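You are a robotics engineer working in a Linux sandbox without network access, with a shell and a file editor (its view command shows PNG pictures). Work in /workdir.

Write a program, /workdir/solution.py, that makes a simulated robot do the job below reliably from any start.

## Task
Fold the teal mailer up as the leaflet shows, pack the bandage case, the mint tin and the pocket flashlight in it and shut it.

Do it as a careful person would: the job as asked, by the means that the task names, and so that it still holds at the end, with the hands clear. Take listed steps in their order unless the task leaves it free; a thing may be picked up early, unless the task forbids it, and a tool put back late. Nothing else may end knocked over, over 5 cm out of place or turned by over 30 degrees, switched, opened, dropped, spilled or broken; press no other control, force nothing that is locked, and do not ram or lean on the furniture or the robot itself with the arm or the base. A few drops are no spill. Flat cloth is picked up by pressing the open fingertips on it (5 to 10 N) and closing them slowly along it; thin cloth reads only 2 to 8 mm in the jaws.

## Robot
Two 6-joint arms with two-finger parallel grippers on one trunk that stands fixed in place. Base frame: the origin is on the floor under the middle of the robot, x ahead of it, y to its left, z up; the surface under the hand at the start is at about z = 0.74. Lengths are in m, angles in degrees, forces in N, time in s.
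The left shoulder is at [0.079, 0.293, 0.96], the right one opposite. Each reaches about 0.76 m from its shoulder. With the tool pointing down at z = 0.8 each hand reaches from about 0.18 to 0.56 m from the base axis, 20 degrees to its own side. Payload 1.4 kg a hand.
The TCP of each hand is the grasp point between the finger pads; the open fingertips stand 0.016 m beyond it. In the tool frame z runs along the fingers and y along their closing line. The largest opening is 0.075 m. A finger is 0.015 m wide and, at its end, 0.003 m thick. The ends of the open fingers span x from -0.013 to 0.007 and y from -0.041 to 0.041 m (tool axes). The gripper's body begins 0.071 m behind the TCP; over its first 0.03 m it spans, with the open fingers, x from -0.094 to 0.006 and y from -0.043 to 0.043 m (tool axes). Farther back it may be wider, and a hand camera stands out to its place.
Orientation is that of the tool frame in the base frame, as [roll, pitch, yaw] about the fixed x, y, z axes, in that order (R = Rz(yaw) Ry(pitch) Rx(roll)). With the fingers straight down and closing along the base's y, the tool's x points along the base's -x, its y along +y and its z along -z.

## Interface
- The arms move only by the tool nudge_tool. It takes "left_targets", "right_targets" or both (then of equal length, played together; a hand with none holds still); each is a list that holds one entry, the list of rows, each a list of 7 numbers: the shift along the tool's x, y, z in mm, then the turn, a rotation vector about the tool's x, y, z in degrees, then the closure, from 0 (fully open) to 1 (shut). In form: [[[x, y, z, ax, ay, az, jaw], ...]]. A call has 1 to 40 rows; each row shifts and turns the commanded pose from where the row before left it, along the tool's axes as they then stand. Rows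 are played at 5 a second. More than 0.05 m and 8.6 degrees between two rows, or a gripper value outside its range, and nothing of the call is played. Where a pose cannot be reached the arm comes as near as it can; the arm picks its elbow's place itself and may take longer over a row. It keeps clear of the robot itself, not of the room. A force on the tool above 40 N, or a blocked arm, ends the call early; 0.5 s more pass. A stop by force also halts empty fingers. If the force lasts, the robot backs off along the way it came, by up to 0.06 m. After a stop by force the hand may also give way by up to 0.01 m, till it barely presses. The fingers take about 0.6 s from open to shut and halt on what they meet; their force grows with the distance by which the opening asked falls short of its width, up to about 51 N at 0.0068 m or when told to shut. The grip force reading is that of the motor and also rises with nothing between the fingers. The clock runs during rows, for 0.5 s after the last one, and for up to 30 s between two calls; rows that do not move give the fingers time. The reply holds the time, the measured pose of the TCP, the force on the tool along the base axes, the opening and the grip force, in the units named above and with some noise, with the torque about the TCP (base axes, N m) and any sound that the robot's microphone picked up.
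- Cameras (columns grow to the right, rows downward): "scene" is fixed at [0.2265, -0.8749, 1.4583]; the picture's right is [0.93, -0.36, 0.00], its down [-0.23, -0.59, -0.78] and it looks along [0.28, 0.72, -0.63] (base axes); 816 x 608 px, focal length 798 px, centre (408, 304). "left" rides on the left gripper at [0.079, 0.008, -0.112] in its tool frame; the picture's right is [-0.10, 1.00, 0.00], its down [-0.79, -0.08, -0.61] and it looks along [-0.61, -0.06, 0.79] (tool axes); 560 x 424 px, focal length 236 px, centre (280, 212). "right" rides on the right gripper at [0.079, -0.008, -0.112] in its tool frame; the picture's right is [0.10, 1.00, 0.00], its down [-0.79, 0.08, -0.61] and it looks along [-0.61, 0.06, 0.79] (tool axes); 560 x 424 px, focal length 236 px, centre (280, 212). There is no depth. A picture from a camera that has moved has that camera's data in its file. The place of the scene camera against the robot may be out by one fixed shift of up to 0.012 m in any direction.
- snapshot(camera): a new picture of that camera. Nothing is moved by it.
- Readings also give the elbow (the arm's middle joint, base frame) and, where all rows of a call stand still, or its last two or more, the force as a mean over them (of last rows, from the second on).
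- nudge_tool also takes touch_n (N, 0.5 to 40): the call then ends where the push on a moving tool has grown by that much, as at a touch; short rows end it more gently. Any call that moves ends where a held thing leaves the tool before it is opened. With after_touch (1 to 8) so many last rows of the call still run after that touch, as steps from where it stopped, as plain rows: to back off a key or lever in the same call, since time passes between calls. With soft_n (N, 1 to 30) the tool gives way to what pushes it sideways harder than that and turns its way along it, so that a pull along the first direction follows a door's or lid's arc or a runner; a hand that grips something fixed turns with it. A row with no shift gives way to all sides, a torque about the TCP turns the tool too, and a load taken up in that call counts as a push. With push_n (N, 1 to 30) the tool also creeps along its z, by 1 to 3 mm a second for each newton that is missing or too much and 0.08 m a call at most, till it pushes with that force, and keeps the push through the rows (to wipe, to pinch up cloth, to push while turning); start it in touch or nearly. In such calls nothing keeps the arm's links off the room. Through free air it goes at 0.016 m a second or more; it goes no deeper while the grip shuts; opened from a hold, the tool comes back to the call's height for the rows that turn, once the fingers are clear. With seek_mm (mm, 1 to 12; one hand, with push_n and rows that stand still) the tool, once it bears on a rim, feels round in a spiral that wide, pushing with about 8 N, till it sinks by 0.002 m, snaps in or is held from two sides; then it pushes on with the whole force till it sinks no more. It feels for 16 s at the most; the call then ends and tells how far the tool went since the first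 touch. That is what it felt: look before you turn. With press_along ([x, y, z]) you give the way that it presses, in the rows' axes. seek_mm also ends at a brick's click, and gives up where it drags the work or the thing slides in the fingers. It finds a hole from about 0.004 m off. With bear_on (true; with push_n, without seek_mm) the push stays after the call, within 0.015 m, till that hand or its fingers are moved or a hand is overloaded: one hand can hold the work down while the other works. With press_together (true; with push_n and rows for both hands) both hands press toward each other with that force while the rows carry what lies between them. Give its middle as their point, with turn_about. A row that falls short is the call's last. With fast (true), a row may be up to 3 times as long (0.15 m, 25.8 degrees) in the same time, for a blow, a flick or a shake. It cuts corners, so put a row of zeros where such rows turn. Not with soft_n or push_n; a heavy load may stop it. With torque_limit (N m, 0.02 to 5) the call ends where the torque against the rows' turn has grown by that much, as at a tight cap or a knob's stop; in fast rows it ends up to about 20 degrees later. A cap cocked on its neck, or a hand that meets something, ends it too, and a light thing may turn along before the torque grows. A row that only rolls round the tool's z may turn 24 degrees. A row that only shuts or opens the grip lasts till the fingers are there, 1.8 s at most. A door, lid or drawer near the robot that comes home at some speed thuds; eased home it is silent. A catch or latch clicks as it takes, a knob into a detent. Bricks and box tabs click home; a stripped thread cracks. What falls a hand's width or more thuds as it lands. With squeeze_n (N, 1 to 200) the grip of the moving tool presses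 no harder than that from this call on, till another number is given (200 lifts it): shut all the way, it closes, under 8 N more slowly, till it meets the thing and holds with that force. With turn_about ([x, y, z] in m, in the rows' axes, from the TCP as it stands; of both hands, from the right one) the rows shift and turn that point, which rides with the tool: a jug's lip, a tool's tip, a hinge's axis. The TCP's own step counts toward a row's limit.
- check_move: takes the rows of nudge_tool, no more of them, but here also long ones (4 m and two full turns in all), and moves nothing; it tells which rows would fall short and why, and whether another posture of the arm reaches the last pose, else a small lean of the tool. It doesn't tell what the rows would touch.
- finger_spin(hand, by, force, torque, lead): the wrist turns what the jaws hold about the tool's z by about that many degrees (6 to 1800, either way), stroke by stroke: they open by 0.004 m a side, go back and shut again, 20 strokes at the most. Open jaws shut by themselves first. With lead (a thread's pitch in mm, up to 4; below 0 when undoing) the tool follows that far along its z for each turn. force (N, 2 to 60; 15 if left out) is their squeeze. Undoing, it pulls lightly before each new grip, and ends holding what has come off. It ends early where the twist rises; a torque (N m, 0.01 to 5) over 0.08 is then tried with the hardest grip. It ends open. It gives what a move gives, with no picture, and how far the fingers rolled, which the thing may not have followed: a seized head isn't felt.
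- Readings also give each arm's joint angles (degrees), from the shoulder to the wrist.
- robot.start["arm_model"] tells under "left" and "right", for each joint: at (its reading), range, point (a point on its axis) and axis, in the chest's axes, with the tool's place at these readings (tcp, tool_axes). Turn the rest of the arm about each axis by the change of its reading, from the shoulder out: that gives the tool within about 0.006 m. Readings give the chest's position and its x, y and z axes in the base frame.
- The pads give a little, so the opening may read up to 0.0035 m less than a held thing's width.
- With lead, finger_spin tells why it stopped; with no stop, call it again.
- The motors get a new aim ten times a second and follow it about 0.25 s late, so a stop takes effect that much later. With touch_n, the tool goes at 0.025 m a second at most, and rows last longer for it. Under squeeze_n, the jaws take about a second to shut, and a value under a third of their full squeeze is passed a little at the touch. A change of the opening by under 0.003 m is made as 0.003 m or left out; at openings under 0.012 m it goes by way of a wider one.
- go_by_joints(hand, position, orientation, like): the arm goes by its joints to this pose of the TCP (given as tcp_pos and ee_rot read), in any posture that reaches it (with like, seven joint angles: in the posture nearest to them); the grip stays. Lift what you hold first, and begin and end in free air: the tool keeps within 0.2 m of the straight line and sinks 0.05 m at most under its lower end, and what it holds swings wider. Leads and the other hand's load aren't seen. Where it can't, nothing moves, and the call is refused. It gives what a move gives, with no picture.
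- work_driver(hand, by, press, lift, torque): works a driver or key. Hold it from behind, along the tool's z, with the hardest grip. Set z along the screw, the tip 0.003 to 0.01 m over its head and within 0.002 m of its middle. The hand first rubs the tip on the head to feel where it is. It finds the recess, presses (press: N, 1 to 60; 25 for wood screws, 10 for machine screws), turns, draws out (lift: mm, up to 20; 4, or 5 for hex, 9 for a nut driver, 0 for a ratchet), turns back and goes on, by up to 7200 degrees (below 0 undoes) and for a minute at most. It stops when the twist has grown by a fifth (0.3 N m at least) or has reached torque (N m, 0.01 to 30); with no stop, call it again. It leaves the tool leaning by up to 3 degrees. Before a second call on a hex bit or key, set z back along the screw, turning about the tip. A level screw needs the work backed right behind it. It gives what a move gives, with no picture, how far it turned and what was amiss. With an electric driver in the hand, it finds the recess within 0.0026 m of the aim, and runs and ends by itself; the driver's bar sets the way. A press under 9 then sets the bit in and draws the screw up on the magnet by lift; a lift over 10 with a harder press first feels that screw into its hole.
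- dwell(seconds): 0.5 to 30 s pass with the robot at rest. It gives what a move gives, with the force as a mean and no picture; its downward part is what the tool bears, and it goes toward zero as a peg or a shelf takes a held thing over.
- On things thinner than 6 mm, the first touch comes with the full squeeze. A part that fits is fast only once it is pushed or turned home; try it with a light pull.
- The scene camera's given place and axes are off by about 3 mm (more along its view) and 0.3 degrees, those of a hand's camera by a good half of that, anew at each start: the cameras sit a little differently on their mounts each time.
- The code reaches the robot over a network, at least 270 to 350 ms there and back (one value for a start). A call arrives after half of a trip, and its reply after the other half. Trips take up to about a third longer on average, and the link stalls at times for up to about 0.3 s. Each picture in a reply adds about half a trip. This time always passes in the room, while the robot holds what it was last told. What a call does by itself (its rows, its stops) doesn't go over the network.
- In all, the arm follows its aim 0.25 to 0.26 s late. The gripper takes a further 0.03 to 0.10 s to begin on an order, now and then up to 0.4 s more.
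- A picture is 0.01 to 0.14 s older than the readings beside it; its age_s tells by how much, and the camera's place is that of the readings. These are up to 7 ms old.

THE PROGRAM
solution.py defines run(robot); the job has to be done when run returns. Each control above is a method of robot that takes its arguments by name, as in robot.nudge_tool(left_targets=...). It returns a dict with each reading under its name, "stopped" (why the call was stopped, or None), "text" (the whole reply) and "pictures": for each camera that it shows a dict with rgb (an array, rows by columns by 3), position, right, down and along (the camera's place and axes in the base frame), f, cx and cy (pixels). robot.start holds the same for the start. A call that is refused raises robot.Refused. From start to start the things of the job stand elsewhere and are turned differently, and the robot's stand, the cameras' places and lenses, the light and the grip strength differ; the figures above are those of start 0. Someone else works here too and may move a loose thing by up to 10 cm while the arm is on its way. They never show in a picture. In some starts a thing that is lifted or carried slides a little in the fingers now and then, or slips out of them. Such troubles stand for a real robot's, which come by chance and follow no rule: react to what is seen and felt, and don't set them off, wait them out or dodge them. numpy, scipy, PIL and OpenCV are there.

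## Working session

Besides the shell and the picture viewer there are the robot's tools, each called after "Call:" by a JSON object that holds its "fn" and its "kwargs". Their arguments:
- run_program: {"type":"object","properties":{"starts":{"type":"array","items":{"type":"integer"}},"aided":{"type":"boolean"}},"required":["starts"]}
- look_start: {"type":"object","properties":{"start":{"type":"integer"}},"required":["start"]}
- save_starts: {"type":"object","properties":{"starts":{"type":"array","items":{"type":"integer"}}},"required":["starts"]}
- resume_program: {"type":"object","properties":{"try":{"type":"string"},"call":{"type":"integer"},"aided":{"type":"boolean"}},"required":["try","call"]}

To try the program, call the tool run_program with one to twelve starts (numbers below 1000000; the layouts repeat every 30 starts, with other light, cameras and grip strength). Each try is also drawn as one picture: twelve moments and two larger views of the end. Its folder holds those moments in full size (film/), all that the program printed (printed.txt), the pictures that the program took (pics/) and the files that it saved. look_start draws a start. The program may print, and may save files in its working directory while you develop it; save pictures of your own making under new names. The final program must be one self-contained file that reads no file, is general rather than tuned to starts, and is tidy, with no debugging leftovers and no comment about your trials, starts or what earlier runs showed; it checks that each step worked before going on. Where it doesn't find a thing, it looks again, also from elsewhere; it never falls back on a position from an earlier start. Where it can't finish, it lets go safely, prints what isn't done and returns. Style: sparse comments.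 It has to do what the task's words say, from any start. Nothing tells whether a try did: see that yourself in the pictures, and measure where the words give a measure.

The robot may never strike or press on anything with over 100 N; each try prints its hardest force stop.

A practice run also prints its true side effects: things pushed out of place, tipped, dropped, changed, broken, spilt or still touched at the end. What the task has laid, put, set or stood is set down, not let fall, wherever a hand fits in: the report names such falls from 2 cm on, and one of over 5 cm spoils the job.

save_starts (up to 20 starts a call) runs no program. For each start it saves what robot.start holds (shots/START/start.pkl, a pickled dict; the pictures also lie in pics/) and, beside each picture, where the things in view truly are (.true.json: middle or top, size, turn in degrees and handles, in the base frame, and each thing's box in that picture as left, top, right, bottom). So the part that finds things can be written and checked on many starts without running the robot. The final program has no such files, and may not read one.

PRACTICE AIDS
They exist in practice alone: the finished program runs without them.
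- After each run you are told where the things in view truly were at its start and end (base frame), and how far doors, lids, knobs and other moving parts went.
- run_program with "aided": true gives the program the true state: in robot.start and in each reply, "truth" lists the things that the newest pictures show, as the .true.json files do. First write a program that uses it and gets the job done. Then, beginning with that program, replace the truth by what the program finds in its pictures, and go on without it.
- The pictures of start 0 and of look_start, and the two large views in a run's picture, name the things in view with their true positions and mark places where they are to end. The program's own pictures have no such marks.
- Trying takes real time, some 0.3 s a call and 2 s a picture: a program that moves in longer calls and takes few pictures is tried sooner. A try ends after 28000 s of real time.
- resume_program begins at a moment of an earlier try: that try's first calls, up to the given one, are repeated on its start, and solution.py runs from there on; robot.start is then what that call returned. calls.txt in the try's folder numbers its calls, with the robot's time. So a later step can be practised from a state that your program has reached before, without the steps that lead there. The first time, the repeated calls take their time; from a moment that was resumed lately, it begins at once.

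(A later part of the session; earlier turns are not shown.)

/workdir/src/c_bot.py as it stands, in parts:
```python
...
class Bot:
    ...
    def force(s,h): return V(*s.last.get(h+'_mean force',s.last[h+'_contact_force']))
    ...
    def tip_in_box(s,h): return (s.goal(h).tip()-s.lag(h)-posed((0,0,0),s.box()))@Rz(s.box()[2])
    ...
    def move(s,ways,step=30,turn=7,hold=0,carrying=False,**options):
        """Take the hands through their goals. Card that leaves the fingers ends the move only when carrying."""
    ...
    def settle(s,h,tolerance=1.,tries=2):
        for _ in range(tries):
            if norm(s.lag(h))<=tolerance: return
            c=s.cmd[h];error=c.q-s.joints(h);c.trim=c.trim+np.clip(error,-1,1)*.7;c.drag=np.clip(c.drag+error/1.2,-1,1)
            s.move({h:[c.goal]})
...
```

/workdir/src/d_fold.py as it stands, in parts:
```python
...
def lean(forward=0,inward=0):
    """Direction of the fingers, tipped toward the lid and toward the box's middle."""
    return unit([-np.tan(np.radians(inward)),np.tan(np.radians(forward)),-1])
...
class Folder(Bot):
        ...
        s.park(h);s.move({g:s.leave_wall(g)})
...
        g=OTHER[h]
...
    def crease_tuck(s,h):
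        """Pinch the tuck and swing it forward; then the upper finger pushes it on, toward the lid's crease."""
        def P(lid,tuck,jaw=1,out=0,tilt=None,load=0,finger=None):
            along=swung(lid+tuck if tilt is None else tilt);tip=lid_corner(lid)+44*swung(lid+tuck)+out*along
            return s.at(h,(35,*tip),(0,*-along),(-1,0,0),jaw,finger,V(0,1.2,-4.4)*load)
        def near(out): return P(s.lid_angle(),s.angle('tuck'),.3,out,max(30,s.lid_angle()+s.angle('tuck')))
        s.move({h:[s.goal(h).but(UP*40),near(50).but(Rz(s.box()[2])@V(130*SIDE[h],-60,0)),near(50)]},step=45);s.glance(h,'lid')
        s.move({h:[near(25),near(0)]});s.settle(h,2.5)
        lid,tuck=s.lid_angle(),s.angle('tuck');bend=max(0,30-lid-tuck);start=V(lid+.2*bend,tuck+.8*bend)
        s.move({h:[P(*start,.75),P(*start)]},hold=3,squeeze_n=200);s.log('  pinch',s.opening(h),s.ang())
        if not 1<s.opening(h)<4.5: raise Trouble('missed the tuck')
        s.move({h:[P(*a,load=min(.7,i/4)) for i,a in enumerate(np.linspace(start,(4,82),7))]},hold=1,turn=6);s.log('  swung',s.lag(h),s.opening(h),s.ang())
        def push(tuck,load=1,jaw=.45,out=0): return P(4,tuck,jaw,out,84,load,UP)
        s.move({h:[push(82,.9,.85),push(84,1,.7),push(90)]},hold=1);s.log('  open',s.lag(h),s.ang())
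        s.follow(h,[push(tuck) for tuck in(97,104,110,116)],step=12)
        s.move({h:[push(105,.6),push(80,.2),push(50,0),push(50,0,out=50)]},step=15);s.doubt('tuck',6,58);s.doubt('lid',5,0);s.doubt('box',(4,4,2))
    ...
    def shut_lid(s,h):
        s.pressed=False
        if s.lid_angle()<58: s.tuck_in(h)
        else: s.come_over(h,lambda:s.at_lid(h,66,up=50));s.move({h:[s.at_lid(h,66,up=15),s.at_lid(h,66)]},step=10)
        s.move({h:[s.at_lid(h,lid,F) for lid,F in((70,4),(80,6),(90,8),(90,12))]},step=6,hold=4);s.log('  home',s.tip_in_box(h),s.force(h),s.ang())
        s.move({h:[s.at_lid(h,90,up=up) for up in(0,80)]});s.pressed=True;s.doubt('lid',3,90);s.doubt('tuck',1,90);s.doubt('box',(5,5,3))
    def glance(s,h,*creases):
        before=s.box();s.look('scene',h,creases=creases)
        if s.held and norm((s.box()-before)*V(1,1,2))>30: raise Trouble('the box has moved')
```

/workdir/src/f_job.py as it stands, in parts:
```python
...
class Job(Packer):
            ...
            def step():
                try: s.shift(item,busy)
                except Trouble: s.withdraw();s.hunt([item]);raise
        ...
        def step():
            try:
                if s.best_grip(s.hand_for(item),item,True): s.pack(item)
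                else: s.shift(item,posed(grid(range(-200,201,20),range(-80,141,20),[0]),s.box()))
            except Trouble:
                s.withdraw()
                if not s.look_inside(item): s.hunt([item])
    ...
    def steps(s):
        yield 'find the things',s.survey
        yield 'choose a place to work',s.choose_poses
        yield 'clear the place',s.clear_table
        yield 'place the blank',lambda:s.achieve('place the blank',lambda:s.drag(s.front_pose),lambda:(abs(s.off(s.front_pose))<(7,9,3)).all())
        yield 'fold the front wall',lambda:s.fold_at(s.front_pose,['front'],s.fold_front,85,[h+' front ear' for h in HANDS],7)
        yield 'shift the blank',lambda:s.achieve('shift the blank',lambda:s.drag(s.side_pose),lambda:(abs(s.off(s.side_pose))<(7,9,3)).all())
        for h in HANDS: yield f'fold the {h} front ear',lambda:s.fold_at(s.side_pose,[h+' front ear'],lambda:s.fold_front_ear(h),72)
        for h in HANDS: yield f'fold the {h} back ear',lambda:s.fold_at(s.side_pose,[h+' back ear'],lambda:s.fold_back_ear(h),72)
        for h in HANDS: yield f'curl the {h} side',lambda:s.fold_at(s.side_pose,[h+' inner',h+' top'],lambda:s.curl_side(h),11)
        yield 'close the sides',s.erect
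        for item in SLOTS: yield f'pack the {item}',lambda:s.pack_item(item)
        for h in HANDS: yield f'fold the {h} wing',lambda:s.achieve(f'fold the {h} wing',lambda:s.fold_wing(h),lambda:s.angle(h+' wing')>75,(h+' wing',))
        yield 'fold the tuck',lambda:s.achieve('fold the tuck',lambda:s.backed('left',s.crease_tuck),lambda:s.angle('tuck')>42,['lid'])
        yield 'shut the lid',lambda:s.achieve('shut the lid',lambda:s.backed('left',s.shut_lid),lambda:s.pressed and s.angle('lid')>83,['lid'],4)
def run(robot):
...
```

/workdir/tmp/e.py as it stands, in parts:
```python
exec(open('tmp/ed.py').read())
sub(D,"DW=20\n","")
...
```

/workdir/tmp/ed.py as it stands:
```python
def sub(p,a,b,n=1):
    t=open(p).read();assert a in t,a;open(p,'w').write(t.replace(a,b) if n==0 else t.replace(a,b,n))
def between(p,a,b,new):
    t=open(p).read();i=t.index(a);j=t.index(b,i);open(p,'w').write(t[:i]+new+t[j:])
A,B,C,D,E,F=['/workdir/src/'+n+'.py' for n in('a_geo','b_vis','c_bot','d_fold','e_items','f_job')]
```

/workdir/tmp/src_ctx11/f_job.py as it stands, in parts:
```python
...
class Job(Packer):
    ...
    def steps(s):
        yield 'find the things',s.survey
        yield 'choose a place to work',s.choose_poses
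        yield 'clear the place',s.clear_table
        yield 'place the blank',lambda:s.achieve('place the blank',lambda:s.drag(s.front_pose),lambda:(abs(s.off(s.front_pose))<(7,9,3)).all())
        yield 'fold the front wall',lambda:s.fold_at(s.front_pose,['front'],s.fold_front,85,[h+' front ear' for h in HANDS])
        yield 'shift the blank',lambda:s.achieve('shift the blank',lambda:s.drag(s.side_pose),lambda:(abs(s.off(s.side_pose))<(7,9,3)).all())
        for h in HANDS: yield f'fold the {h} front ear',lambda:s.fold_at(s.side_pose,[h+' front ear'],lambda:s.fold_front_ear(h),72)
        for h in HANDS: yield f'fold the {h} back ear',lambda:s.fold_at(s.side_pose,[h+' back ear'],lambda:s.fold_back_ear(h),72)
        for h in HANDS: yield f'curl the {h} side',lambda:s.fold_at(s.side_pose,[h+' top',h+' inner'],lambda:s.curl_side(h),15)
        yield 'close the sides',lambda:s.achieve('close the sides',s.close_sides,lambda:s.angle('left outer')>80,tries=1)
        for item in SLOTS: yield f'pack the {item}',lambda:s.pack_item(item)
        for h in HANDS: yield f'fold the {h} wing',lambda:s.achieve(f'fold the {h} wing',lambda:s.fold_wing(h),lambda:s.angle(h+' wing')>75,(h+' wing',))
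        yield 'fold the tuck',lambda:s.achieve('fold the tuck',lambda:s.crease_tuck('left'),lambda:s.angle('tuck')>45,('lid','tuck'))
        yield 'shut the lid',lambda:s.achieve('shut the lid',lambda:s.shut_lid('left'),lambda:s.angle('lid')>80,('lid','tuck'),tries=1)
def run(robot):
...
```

Call:
{"fn": "resume_program", "kwargs": {"try": "112_start74", "call": 548, "aided": true}}

```text
start 74: the program ran to its end; ended at 1142 s after 65 calls; force stops 0; side effects: none; picture: runs/113_start74/film.png
truly, at the start (base frame, m): teal mailer middle [0.365, -0.061, 0.741], turned -24.0 degrees; bandage case middle [0.253, 0.18, 0.748], turned 106.0 degrees; teal mailer inside top [0.367, -0.058, 0.743], turned -24.0 degrees; mint tin middle [0.587, 0.286, 0.748], turned 30.0 degrees; pocket flashlight middle [0.373, -0.407, 0.748], turned 131.0 degrees; teal mailer left lid wing middle [0.336, 0.163, 0.741], turned to 0.0 degrees (shut 90.0, open 0.0); teal mailer left back ear middle [0.288, 0.078, 0.741], turned to 0.0 degrees (shut 90.0, open 0.0); teal mailer front wall middle [0.326, -0.149, 0.741], turned to 0.0 degrees (shut 90.0, open 0.0); teal mailer lid middle [0.444, 0.114, 0.741], turned to -0.0 degrees (shut 90.0, open 0.0); teal mailer left front ear middle [0.21, -0.096, 0.741], turned to -0.0 degrees (shut 90.0, open 0.0); teal mailer back wall middle [0.405, 0.027, 0.741], turned to -0.0 degrees (shut 90.0, open 0.0); teal mailer left outer wall middle [0.239, -0.004, 0.741], turned to -0.0 degrees (shut 90.0, open 0.0); teal mailer left wall top middle [0.203, 0.012, 0.741], turned to -0.0 degrees (shut 90.0, open 0.0); teal mailer right front ear middle [0.443, -0.201, 0.741], turned to -0.0 degrees (shut 90.0, open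 0.0); teal mailer left inner wall middle [0.168, 0.027, 0.741], turned to -0.0 degrees (shut 90.0, open 0.0); teal mailer tuck flap middle [0.482, 0.198, 0.741], turned to -0.0 degrees (shut 90.0, open 0.0)
truly, at the end (base frame, m): teal mailer middle [0.604, -0.051, 0.741], turned -111.0 degrees; bandage case middle [0.584, -0.054, 0.751], turned 157.0 degrees; mint tin middle [0.607, 0.001, 0.751], turned -22.0 degrees; teal mailer right lid wing middle [0.577, -0.139, 0.851], turned to 89.6 degrees (shut 90.0, open 0.0); teal mailer right wall top middle [0.567, -0.144, 0.813], turned to 85.6 degrees (shut 90.0, open 0.0); teal mailer right outer wall middle [0.566, -0.147, 0.777], turned to 89.6 degrees (shut 90.0, open 0.0); teal mailer right inner wall middle [0.569, -0.14, 0.778], turned to 93.8 degrees (shut 90.0, open 0.0); teal mailer tuck flap middle [0.574, -0.039, 0.92], turned to 53.0 degrees (shut 90.0, open 0.0); teal mailer front wall middle [0.546, -0.028, 0.777], turned to 90.2 degrees (shut 90.0, open 0.0); teal mailer lid middle [0.632, -0.061, 0.864], turned to 29.5 degrees (shut 90.0, open 0.0)
truly, parts that move: teal mailer left lid wing turns from 90 (shut) to 0 (open) degrees: 0 at the start, -3.7 to 172 on the way, 89.4 at the end; teal mailer left back ear turns from 90 (shut) to 0 (open) degrees: 0 at the start, 0 to 172 on the way, 89.7 at the end; teal mailer front wall turns from 90 (shut) to 0 (open) degrees: 0 at the start, 0 to 161.6 on the way, 90.2 at the end; teal mailer lid turns from 90 (shut) to 0 (open) degrees: -0 at the start, -1.4 to 53.8 on the way, 29.5 at the end; teal mailer left front ear turns from 90 (shut) to 0 (open) degrees: -0 at the start, -78.9 to 166.7 on the way, 89.7 at the end; teal mailer back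 wall turns from 90 (shut) to 0 (open) degrees: -0 at the start, -0 to 92.2 on the way, 90.7 at the end; teal mailer left outer wall turns from 90 (shut) to 0 (open) degrees: -0 at the start, -0 to 90.5 on the way, 89.6 at the end; teal mailer left wall top turns from 90 (shut) to 0 (open) degrees: -0 at the start, -0.6 to 90.3 on the way, 88 at the end
```

```bash
cd /workdir; tmp/lg ''
```

```text
== shut the lid 548 cpu1
CK 548 shut the lid 1003s
LIMIT 548 left (44,51,27,75,106,-60) (477,-8,992)
look 551 glance 0.7% (450,-11,-104)  | T+10,+1,+1
LIMIT 551 left (44,52,26,74,106,-60) (477,-8,992)
  follow (-8,-4,200) (-2,-5,-4) 74.9 | T+10,+1,+1 L=16 TF=55
  follow (-8,-8,196) (-2,-2,1) 74.9 | T+10,+1,+1 TF=58
  follow (-9,-17,177) (-1,-0,-4) 74.9 | T+10,+1,+1 L=23 TF=79
  follow (-10,-24,153) (-0,3,-6) 54.2 | T+13,+1,-0 L=32 TF=101
  follow (-12,-23,148) (2,2,-0) 54.0 | T+22,+0,-1 L=36 TF=97
  lid (-11,-23,146) 29.3 | T+36,-3,-1 L=42 TF=86
  down (7,-3,6) 14.6 | T+38,-3,-1 L=54 TF=65
TROUBLE the lid slipped | T+38,-3,-1
  scan lid 13.5 (30,60) 5.619425
  searched 0.0744 0.00729 (480,-16,-105)
look 565 achieve 0.7% (480,-16,-105) lid=33 tuck=51 | T+11,+1,-0 L=28 TF=53
CK 565 shut the lid 1036s
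look 568 glance 0.6% (480,-16,-104)  | T+11,+1,-1
  follow (-9,-43,167) (-1,-0,-1) 74.9 | T+12,+1,-1 L=32 TF=64
  follow (-10,-34,151) (-0,-4,1) 74.9 | T+26,-2,-1 L=38 TF=74
  follow (-10,-25,138) (0,-2,2) 54.4 | T+41,-5,-1 L=45
  lid (-9,-26,134) 25.2 | T+48,-7,-1 L=50 TF=71
TROUBLE missed the lid | T+48,-7,-1
LIMIT 573 left (43,56,26,83,97,-61) (473,-5,949)
LIMIT 575 left (43,56,26,83,97,-61) (473,-5,949)
  searched 0.121 0.0095 (518,-24,-105)
look 579 achieve 1.0% (518,-24,-105)  | T+11,+1,-0 L=29 TF=53
CK 579 shut the lid 1068s
look 582 glance 0.6% (518,-24,-105)  | T+11,+1,-0
LIMIT 583 left (41,62,26,73,99,-63) (479,-4,906)
  follow (-9,-42,167) (-1,-1,-2) 74.9 | T+12,+1,-0 L=33 TF=69
LIMIT 584 left (40,63,26,71,98,-64) (481,-4,898)
  follow (-13,-45,145) (3,8,7) 74.9 | T+22,+0,-2 L=44 TF=72
LIMIT 585 left (40,64,26,71,97,-64) (484,-5,892)
  follow (-12,-38,140) (2,1,11) 74.9 | T+31,-4,-2
LIMIT 586 left (40,63,26,71,97,-64) (484,-5,892)
  follow (-12,-35,147) (2,-2,5) 74.9 | T+31,-4,-2
LIMIT 587 left (40,64,26,70,97,-64) (489,-6,885)
  follow (-4,-9,138) (-6,-18,2) 54.2 | T+56,-18,-3 L=47
LIMIT 588 left (40,65,26,72,97,-64) (494,-8,880)
  follow (-10,-25,128) (0,-2,12) 54.2 | T+56,-17,-3 L=51 TF=66
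LIMIT 589 left (40,65,26,71,97,-64) (494,-8,880)
  follow (-10,-24,136) (0,-3,4) 54.2 | T+56,-17,-3 L=47
LIMIT 590 left (40,65,26,71,97,-64) (494,-8,880)
  lid (-9,-20,136) 24.7 | T+57,-17,-3 L=52 TF=55
TROUBLE missed the lid | T+57,-17,-3
LIMIT 591 left (40,62,26,72,96,-63) (520,-15,897)
LIMIT 593 left (40,56,26,78,97,-63) (515,-13,953)
  searched 0.331 0.0184 (579,-48,-108)
look 597 achieve 1.8% (579,-48,-108) tuck=53 | T+12,+3,-1 L=30
CK 597 shut the lid 1106s
LIMIT 597 left (37,57,26,64,100,-72) (547,13,965)
look 600 glance 0.8% (579,-48,-108)  | T+12,+3,-1
LIMIT 600 left (40,58,26,64,101,-70) (545,-26,965)
LIMIT 601 left (39,62,26,66,98,-69) (541,-25,921)
  follow (-18,-74,142) (8,31,23) 74.9 | T+12,+3,-1 L=43 TF=70
LIMIT 602 left (38,64,25,61,97,-70) (542,-25,905)
  follow (-16,-53,158) (6,10,8) 74.9 | T+19,-0,-2 L=37
LIMIT 603 left (38,64,25,61,96,-70) (542,-25,905)
  follow (-15,-52,154) (5,9,11) 74.9 | T+21,-1,-3 TF=73
LIMIT 604 left (38,64,25,62,96,-71) (544,-25,898)
  follow (-15,-51,152) (5,13,-1) 74.9 | T+21,-1,-3
LIMIT 605 left (38,66,25,61,95,-71) (547,-26,892)
  follow (-15,-52,137) (5,14,14) 74.9 | T+25,-2,-3 L=44 TF=78
LIMIT 606 left (38,66,25,62,95,-71) (547,-26,892)
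  follow (-15,-54,133) (5,17,18) 74.9 | T+25,-2,-3
TROUBLE the card is stuck | T+25,-2,-3
LIMIT 607 left (38,66,26,61,95,-71) (556,-27,890)
LIMIT 609 left (38,57,26,68,95,-71) (556,-23,958)
  searched 0.0255 0.0198 (592,-53,-110)
look 613 achieve 2.5% (579,-48,-108)  | T+25,-3,-3 L=30 TF=53
CK 613 GAVE UP 1140s
could not shut the lid | T+25,-3,-3
```

```bash
cd /workdir; python3 - <<'E'
exec(open('tmp/ed.py').read())
sub(D,"    def crease_tuck(s,h):",'''    def backed(s,h,step):
        """While one hand does a step, the other's fingertips stand behind the box so that it can't slide away."""
        g=OTHER[h]
        def P(x,gap,z,F=0): return s.at(g,(x,67.5+gap,z),lean(0,45),F=-F*UP)
        s.move({g:[P(190,20,130),P(150,16,60)]},step=45);s.glance(g);s.move({g:[P(65,14,16),P(65,4,9)]});s.settle(g,2)
        s.move({g:[P(65,3,z) for z in(5,2,0)]+[P(65,3,0,6)]},hold=1);s.log('  stop',s.tip_in_box(g),s.force(g),s.ang())
        way=[P(65,3,0),P(65,8,10),P(100,16,25),P(190,20,130)]
        try: step(h)
        finally: s.move({g:way})
    def crease_tuck(s,h):''')
sub(F,"lambda:s.crease_tuck('left')","lambda:s.backed('left',s.crease_tuck)")
sub(F,"lambda:s.shut_lid('left')","lambda:s.backed('left',s.shut_lid)")
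E
tmp/rs 112_start74 532 'fold the tuck'
```

```text
(no output)
```

Call:
{"fn": "resume_program", "kwargs": {"try": "112_start74", "call": 532, "aided": true}}

```text
start 74: the program ran to its end; ended at 1068 s after 49 calls; force stops 0; side effects: none; picture: runs/114_start74/film.png
truly, at the start (base frame, m): teal mailer middle [0.365, -0.061, 0.741], turned -24.0 degrees; bandage case middle [0.253, 0.18, 0.748], turned 106.0 degrees; teal mailer inside top [0.367, -0.058, 0.743], turned -24.0 degrees; mint tin middle [0.587, 0.286, 0.748], turned 30.0 degrees; pocket flashlight middle [0.373, -0.407, 0.748], turned 131.0 degrees; teal mailer left lid wing middle [0.336, 0.163, 0.741], turned to 0.0 degrees (shut 90.0, open 0.0); teal mailer left back ear middle [0.288, 0.078, 0.741], turned to 0.0 degrees (shut 90.0, open 0.0); teal mailer front wall middle [0.326, -0.149, 0.741], turned to 0.0 degrees (shut 90.0, open 0.0); teal mailer lid middle [0.444, 0.114, 0.741], turned to -0.0 degrees (shut 90.0, open 0.0); teal mailer left front ear middle [0.21, -0.096, 0.741], turned to -0.0 degrees (shut 90.0, open 0.0); teal mailer back wall middle [0.405, 0.027, 0.741], turned to -0.0 degrees (shut 90.0, open 0.0); teal mailer left outer wall middle [0.239, -0.004, 0.741], turned to -0.0 degrees (shut 90.0, open 0.0); teal mailer left wall top middle [0.203, 0.012, 0.741], turned to -0.0 degrees (shut 90.0, open 0.0); teal mailer right front ear middle [0.443, -0.201, 0.741], turned to -0.0 degrees (shut 90.0, open 0.0); teal mailer left inner wall middle [0.168, 0.027, 0.741], turned to -0.0 degrees (shut 90.0, open 0.0); teal mailer tuck flap middle [0.482, 0.198, 0.741], turned to -0.0 degrees (shut 90.0, open 0.0)
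truly, at the end (base frame, m): teal mailer right wall top middle [0.394, -0.094, 0.813], turned to 85.8 degrees (shut 90.0, open 0.0); teal mailer left wall top middle [0.439, 0.101, 0.813], turned to 88.3 degrees (shut 90.0, open 0.0); teal mailer right outer wall middle [0.393, -0.097, 0.777], turned to 89.6 degrees (shut 90.0, open 0.0); teal mailer right lid wing middle [0.397, -0.087, 0.784], turned to 89.7 degrees (shut 90.0, open 0.0); teal mailer right inner wall middle [0.395, -0.091, 0.778], turned to 93.6 degrees (shut 90.0, open 0.0); teal mailer left outer wall middle [0.44, 0.104, 0.777], turned to 89.6 degrees (shut 90.0, open 0.0); teal mailer left lid wing middle [0.438, 0.093, 0.784], turned to 89.5 degrees (shut 90.0, open 0.0); teal mailer left inner wall middle [0.438, 0.097, 0.778], turned to 91.1 degrees (shut 90.0, open 0.0); teal mailer front wall middle [0.356, 0.017, 0.777], turned to 89.3 degrees (shut 90.0, open 0.0); teal mailer tuck flap middle [0.359, 0.017, 0.776], turned to 88.5 degrees (shut 90.0, open 0.0); teal mailer lid middle [0.417, 0.003, 0.81], turned to 91.2 degrees (shut 90.0, open 0.0); teal mailer back wall middle [0.476, -0.01, 0.777], turned to 91.1 degrees (shut 90.0, open 0.0)
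truly, parts that move: teal mailer left lid wing turns from 90 (shut) to 0 (open) degrees: 0 at the start, -3.7 to 172 on the way, 89.5 at the end; teal mailer left back ear turns from 90 (shut) to 0 (open) degrees: 0 at the start, 0 to 172 on the way, 89.7 at the end; teal mailer front wall turns from 90 (shut) to 0 (open) degrees: 0 at the start, 0 to 161.6 on the way, 89.3 at the end; teal mailer lid turns from 90 (shut) to 0 (open) degrees: -0 at the start, -1.4 to 91.2 on the way, 91.2 at the end; teal mailer left front ear turns from 90 (shut) to 0 (open) degrees: -0 at the start, -78.9 to 166.7 on the way, 89.7 at the end; teal mailer back wall turns from 90 (shut) to 0 (open) degrees: -0 at the start, -0 to 92.2 on the way, 91.1 at the end; teal mailer left outer wall turns from 90 (shut) to 0 (open) degrees: -0 at the start, -0 to 90.5 on the way, 89.6 at the end; teal mailer left wall top turns from 90 (shut) to 0 (open) degrees: -0 at the start, -0.6 to 90.3 on the way, 88.3 at the end
```

```bash
cd /workdir; tmp/lg ''
```

```text
== fold the tuck 532 cpu2
CK 532 fold the tuck 973s
look 535 glance 1.2% (417,-0,-102)  | T+7,+1,-0
  stop (65,69,-1) (-1,-0,8) | T+7,+1,-0
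look 541 glance 1.0% (417,-0,-102)  | T+7,+1,-0
  pinch 2.2 | T+10,+1,-1 t1 L=12 TF=15
  swung (2,-3,5) 2.2 | T+9,+0,-1 t1 L=8 TF=80
  open (2,-3,1) | T+9,+0,-1 L=12 TF=74
  follow (-38,11,185) (3,0,-7) 41.9 | T+9,+0,-1 t1 TF=81
  follow (-37,11,180) (2,1,-2) 41.9 | T+9,+0,-1 t1 TF=90
  follow (-37,15,168) (2,0,2) 41.9 | T+9,+0,-1 TF=115
look 554 achieve 0.7% (415,-1,-103) lid=11 tuck=59 | T+11,+1,-0 TF=59
== shut the lid 554 cpu4
CK 554 shut the lid 1013s
look 557 glance 0.8% (415,-1,-103)  | T+11,+1,-0 L=9
  stop (66,69,-0) (0,-0,8) | T+10,+1,-0
look 563 glance 0.6% (415,-1,-103)  | T+10,+1,-0
  follow (-11,-6,194) (1,0,-1) 74.9 | T+10,+1,-0 L=12 TF=74
  follow (-10,-10,174) (0,-4,-2) 74.9 | T+10,+1,-0 L=14 TF=95
  follow (-10,-18,147) (-0,-3,0) 54.0 | T+10,+1,-0 L=19 TF=115
  lid (-8,-14,147) 42.3 | T+10,+1,-0 TF=122
  down (-2,2,-1) 39.8 | T+7,+2,-0 L=30
  down (3,-0,3) 36.2 | T+7,+2,-0 L=45
  down (4,-1,4) 36.2 | T+7,+2,-0 L=53
  down (5,-1,4) 36.2 | T+7,+2,-0 L=58
  down (6,-2,7) 36.2 | T+7,+2,-0 L=64 TF=120
  out (-11,-29,105) (4,-1,6) 49.0 | T+8,+2,-0 L=68 TF=105
  home (-9,-43,67) (-0,-0,12) | T+2,+4,-0 FW=89 L=91 TF=88
look 581 achieve 0.7% (407,2,-103) lid=90 tuck=90 | T+10,+1,+0
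CK 581 END 1066s
| T+10,+1,+0
```

```bash
cd /workdir; PRE="s.doubt('lid',4,13);s.doubt('tuck',5,60);s.look(*CAMERAS,creases=['lid'])" tmp/rs 112_start74 572 'shut the lid'
```

```text
(no output)
```

Call:
{"fn": "resume_program", "kwargs": {"try": "112_start74", "call": 572, "aided": true}}

```text
start 74: the program ran to its end; ended at 1085 s after 19 calls; force stops 0; side effects: none; picture: runs/115_start74/film.png
truly, at the start (base frame, m): teal mailer middle [0.365, -0.061, 0.741], turned -24.0 degrees; bandage case middle [0.253, 0.18, 0.748], turned 106.0 degrees; teal mailer inside top [0.367, -0.058, 0.743], turned -24.0 degrees; mint tin middle [0.587, 0.286, 0.748], turned 30.0 degrees; pocket flashlight middle [0.373, -0.407, 0.748], turned 131.0 degrees; teal mailer left lid wing middle [0.336, 0.163, 0.741], turned to 0.0 degrees (shut 90.0, open 0.0); teal mailer left back ear middle [0.288, 0.078, 0.741], turned to 0.0 degrees (shut 90.0, open 0.0); teal mailer front wall middle [0.326, -0.149, 0.741], turned to 0.0 degrees (shut 90.0, open 0.0); teal mailer lid middle [0.444, 0.114, 0.741], turned to -0.0 degrees (shut 90.0, open 0.0); teal mailer left front ear middle [0.21, -0.096, 0.741], turned to -0.0 degrees (shut 90.0, open 0.0); teal mailer back wall middle [0.405, 0.027, 0.741], turned to -0.0 degrees (shut 90.0, open 0.0); teal mailer left outer wall middle [0.239, -0.004, 0.741], turned to -0.0 degrees (shut 90.0, open 0.0); teal mailer left wall top middle [0.203, 0.012, 0.741], turned to -0.0 degrees (shut 90.0, open 0.0); teal mailer right front ear middle [0.443, -0.201, 0.741], turned to -0.0 degrees (shut 90.0, open 0.0); teal mailer left inner wall middle [0.168, 0.027, 0.741], turned to -0.0 degrees (shut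 90.0, open 0.0); teal mailer tuck flap middle [0.482, 0.198, 0.741], turned to -0.0 degrees (shut 90.0, open 0.0)
truly, at the end (base frame, m): teal mailer right wall top middle [0.45, -0.11, 0.813], turned to 85.7 degrees (shut 90.0, open 0.0); teal mailer right outer wall middle [0.449, -0.113, 0.777], turned to 89.6 degrees (shut 90.0, open 0.0); teal mailer right inner wall middle [0.451, -0.106, 0.778], turned to 93.7 degrees (shut 90.0, open 0.0); teal mailer right lid wing middle [0.454, -0.102, 0.784], turned to 89.6 degrees (shut 90.0, open 0.0); teal mailer left wall top middle [0.506, 0.083, 0.813], turned to 88.2 degrees (shut 90.0, open 0.0); teal mailer left outer wall middle [0.507, 0.086, 0.777], turned to 89.6 degrees (shut 90.0, open 0.0); teal mailer left inner wall middle [0.505, 0.079, 0.778], turned to 91.2 degrees (shut 90.0, open 0.0); teal mailer front wall middle [0.419, 0.004, 0.777], turned to 89.4 degrees (shut 90.0, open 0.0); teal mailer tuck flap middle [0.422, 0.003, 0.776], turned to 88.1 degrees (shut 90.0, open 0.0); teal mailer lid middle [0.479, -0.014, 0.81], turned to 91.5 degrees (shut 90.0, open 0.0); teal mailer back wall middle [0.537, -0.03, 0.777], turned to 90.7 degrees (shut 90.0, open 0.0)
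truly, parts that move: teal mailer left lid wing turns from 90 (shut) to 0 (open) degrees: 0 at the start, 0 to 89.6 on the way, 89.5 at the end; teal mailer left back ear turns from 90 (shut) to 0 (open) degrees: 0 at the start, 0 to 0 on the way, 0 at the end; teal mailer front wall turns from 90 (shut) to 0 (open) degrees: 0 at the start, 0 to 90.2 on the way, 89.4 at the end; teal mailer lid turns from 90 (shut) to 0 (open) degrees: -0 at the start, -0 to 91.5 on the way, 91.5 at the end; teal mailer left front ear turns from 90 (shut) to 0 (open) degrees: -0 at the start, -0 to -0 on the way, -0 at the end; teal mailer back wall turns from 90 (shut) to 0 (open) degrees: -0 at the start, -0 to 91.1 on the way, 90.7 at the end; teal mailer left outer wall turns from 90 (shut) to 0 (open) degrees: -0 at the start, -0 to 89.6 on the way, 89.6 at the end; teal mailer left wall top turns from 90 (shut) to 0 (open) degrees: -0 at the start, -0 to 88.4 on the way, 88.2 at the end
```

```bash
cd /workdir; tmp/lg '' | cut -c1-110; tmp/rs 113_start74 565 'shut the lid'
```

```text
  scan lid 13.0 (80,98) 12.210567
  searched 0.0167 0.0117 (470,-15,-105)
  scan lid 11.9 (80,98) 11.911636
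look 575 run 0.8% (470,-15,-105) lid=80 tuck=98 | T+10,+1,-0
== shut the lid 575 cpu4
CK 575 shut the lid 1047s
  searched 0.0262 0.0262 (469,-14,-105)
look 578 glance 2.6% (470,-15,-105)  | T+10,+1,-0
  stop (66,72,-1) (-0,0,7) | T+10,+2,-0
look 583 glance 0.5% (470,-15,-105)  | T+10,+2,-0
  home (-12,-41,70) (-1,0,14) | T+10,+2,-0 L=92 TF=88
look 591 achieve 1.1% (468,-15,-106) lid=89 tuck=90 | T+10,+1,+0
CK 591 END 1083s
| T+10,+1,+0
```

Call:
{"fn": "resume_program", "kwargs": {"try": "113_start74", "call": 565, "aided": true}}

```text
start 74: the program ran to its end; ended at 1234 s after 97 calls; force stops 0; side effects: none; picture: runs/116_start74/film.png
truly, at the start (base frame, m): teal mailer middle [0.365, -0.061, 0.741], turned -24.0 degrees; bandage case middle [0.253, 0.18, 0.748], turned 106.0 degrees; teal mailer inside top [0.367, -0.058, 0.743], turned -24.0 degrees; mint tin middle [0.587, 0.286, 0.748], turned 30.0 degrees; pocket flashlight middle [0.373, -0.407, 0.748], turned 131.0 degrees; teal mailer left lid wing middle [0.336, 0.163, 0.741], turned to 0.0 degrees (shut 90.0, open 0.0); teal mailer left back ear middle [0.288, 0.078, 0.741], turned to 0.0 degrees (shut 90.0, open 0.0); teal mailer front wall middle [0.326, -0.149, 0.741], turned to 0.0 degrees (shut 90.0, open 0.0); teal mailer lid middle [0.444, 0.114, 0.741], turned to -0.0 degrees (shut 90.0, open 0.0); teal mailer left front ear middle [0.21, -0.096, 0.741], turned to -0.0 degrees (shut 90.0, open 0.0); teal mailer back wall middle [0.405, 0.027, 0.741], turned to -0.0 degrees (shut 90.0, open 0.0); teal mailer left outer wall middle [0.239, -0.004, 0.741], turned to -0.0 degrees (shut 90.0, open 0.0); teal mailer left wall top middle [0.203, 0.012,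 0.741], turned to -0.0 degrees (shut 90.0, open 0.0); teal mailer right front ear middle [0.443, -0.201, 0.741], turned to -0.0 degrees (shut 90.0, open 0.0); teal mailer left inner wall middle [0.168, 0.027, 0.741], turned to -0.0 degrees (shut 90.0, open 0.0); teal mailer tuck flap middle [0.482, 0.198, 0.741], turned to -0.0 degrees (shut 90.0, open 0.0)
truly, at the end (base frame, m): teal mailer right wall top middle [0.479, -0.097, 0.813], turned to 85.5 degrees (shut 90.0, open 0.0); teal mailer right outer wall middle [0.477, -0.1, 0.777], turned to 89.6 degrees (shut 90.0, open 0.0); teal mailer right inner wall middle [0.481, -0.094, 0.778], turned to 93.9 degrees (shut 90.0, open 0.0); teal mailer right lid wing middle [0.485, -0.092, 0.784], turned to 89.5 degrees (shut 90.0, open 0.0); teal mailer front wall middle [0.481, 0.02, 0.777], turned to 89.5 degrees (shut 90.0, open 0.0); teal mailer tuck flap middle [0.484, 0.019, 0.776], turned to 88.1 degrees (shut 90.0, open 0.0); teal mailer left wall top middle [0.587, 0.071, 0.813], turned to 88.0 degrees (shut 90.0, open 0.0); teal mailer lid middle [0.534, -0.013, 0.81], turned to 91.5 degrees (shut 90.0, open 0.0); teal mailer left inner wall middle [0.585, 0.068, 0.778], turned to 91.4 degrees (shut 90.0, open 0.0); teal mailer left outer wall middle [0.589, 0.074, 0.777], turned to 89.6 degrees (shut 90.0, open 0.0); teal mailer back wall middle [0.585, -0.046, 0.777], turned to 90.7 degrees (shut 90.0, open 0.0)
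truly, parts that move: teal mailer left lid wing turns from 90 (shut) to 0 (open) degrees: 0 at the start, 0 to 89.6 on the way, 89.4 at the end; teal mailer left back ear turns from 90 (shut) to 0 (open) degrees: 0 at the start, 0 to 0 on the way, 0 at the end; teal mailer front wall turns from 90 (shut) to 0 (open) degrees: 0 at the start, 0 to 91.1 on the way, 89.5 at the end; teal mailer lid turns from 90 (shut) to 0 (open) degrees: -0 at the start, -0 to 91.5 on the way, 91.5 at the end; teal mailer left front ear turns from 90 (shut) to 0 (open) degrees: -0 at the start, -0 to 89.7 on the way, 89.7 at the end; teal mailer back wall turns from 90 (shut) to 0 (open) degrees: -0 at the start, -0 to 91.1 on the way, 90.7 at the end; teal mailer left outer wall turns from 90 (shut) to 0 (open) degrees: -0 at the start, -0 to 89.6 on the way, 89.6 at the end; teal mailer left wall top turns from 90 (shut) to 0 (open) degrees: -0 at the start, -0 to 88.4 on the way, 88 at the end
```

```bash
cd /workdir; tmp/lg '' | cut -c1-110
```

```text
== shut the lid 565 cpu1
CK 565 shut the lid 1037s
  searched 0.0158 0.284 (499,85,-99)
look 568 glance 1.6% (480,-16,-105)  | T+11,+1,-0
  stop (66,70,-4) (-4,0,8) | T+11,+1,-0
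look 575 glance 0.6% (480,-16,-105)  | T+11,+1,-0
  follow (-10,-41,166) (-0,-2,1) 74.9 | T+12,+1,-0 L=32 TF=66
  follow (-9,-39,152) (-1,1,0) 74.9 | T+13,+1,-0 TF=82
  follow (-11,-29,146) (1,2,-5) 54.5 | T+14,+1,-1 L=35 TF=97
  follow (-10,-30,142) (0,3,-1) 54.5 | T+14,+1,-1 TF=101
  lid (-12,-32,136) 38.2 | T+16,+2,-2 L=39 TF=106
  down (10,-4,12) 38.2 | T+16,+2,-2 L=45 TF=104
STOP 583 row 2 (left hand): the held thing left the tool; the commanded p
  down (11,-10,13) 19.4 | T+20,+3,-4 L=61 TF=92
  out (-12,-32,104) (5,-4,7) 33.7 | T+21,+3,-4 L=70 TF=60
  home (-9,-41,70) (0,-0,14) | T+13,+6,-2 FW=91 L=87 TF=44
  anchor left (1,1,1)
  anchor right (-0,-1,1)
  scan lid 90.0 (55,50) 5.2940845
  searched 0.217 0.00709 (482,-10,-107)
look 594 achieve 0.7% (482,-10,-107) lid=56 tuck=48 | T+11,+0,-0 L=51 TF=51
CK 594 shut the lid 1090s
  searched 0.0189 0.246 (494,56,-93)
look 597 glance 1.9% (482,-10,-107)  | T+11,+0,-0
  stop (67,70,-4) (-2,-1,8) | T+11,+0,-0
look 602 glance 0.5% (481,-10,-107)  | T+12,+0,-0
  follow (-11,-68,119) (1,-4,1) 75.1 | T+15,-1,-1 L=55 TF=65
  follow (-11,-59,106) (1,-2,2) 75.1 | T+17,-1,-2 L=59 TF=79
  follow (-11,-43,101) (1,-4,-1) 53.3 | T+23,+0,-6 t1 L=62 TF=96
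  lid (-10,-41,98) 49.7 | T+23,+0,-6 L=64
STOP 608 row 3 (left hand): the held thing left the tool; the commanded p
  down (9,-6,18) 6.1 | T+26,+0,-7 L=78 TF=62
TROUBLE the lid slipped | T+26,+0,-8
  anchor left (1,2,2)
  anchor right (3,-1,1)
  scan lid 55.6 (50,90) 1.6292515
  searched 0.0812 0.0393 (508,-16,-115)
  scan lid 54.1 (55,60) 1.4155922
look 618 achieve 0.8% (508,-16,-115) tuck=58 | T+11,+2,-0 L=51
CK 618 shut the lid 1140s
  searched 0.0146 0.153 (501,23,-97)
look 621 glance 1.5% (508,-16,-115)  | T+11,+2,-0
  stop (68,70,-4) (-1,-1,7) | T+11,+2,-0
look 628 glance 0.5% (508,-16,-115)  | T+11,+2,-0
  follow (-10,-64,120) (0,-4,-1) 75.1 | T+12,+1,-0 L=54 TF=75
  follow (-11,-59,106) (1,1,3) 75.1 | T+14,+1,-1 L=58 TF=86
  follow (-13,-42,105) (3,-4,-2) 55.6 | T+19,+2,-5 t1 TF=98
  follow (-11,-43,102) (1,-4,1) 53.3 | T+20,+2,-5 BW=88 TF=102
  lid (-11,-39,102) 46.4 | T+20,+2,-5 L=62 TF=108
STOP 635 row 4 (left hand): the held thing left the tool; the commanded p
  down (9,-6,18) 0.2 | T+26,+3,-7 FW=90 L=81 TF=97
TROUBLE the lid slipped | T+26,+3,-7
  anchor left (0,2,1)
  anchor right (2,-1,1)
  scan lid 54.2 (85,95) 6.521679
  searched 0.043 0.0159 (523,-15,-123)
look 645 achieve 1.6% (523,-15,-123) lid=83 tuck=94 | T+11,+2,+1
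CK 645 shut the lid 1194s
  searched 0.0175 0.0175 (523,-15,-122)
look 648 glance 1.7% (523,-15,-123)  | T+11,+2,+1
  stop (67,70,-1) (-2,-0,8) | T+11,+2,+1
look 654 glance 0.9% (523,-15,-123)  | T+10,+2,+1
  home (-7,-50,66) (-2,0,14) | T+10,+2,+1 L=92 TF=88
  searched 0.0162 0.0162 (523,-15,-123)
look 662 achieve 1.6% (523,-15,-123) lid=89 tuck=90 | T+10,+2,-0 RIW=94
CK 662 END 1232s
| T+10,+2,-0
```

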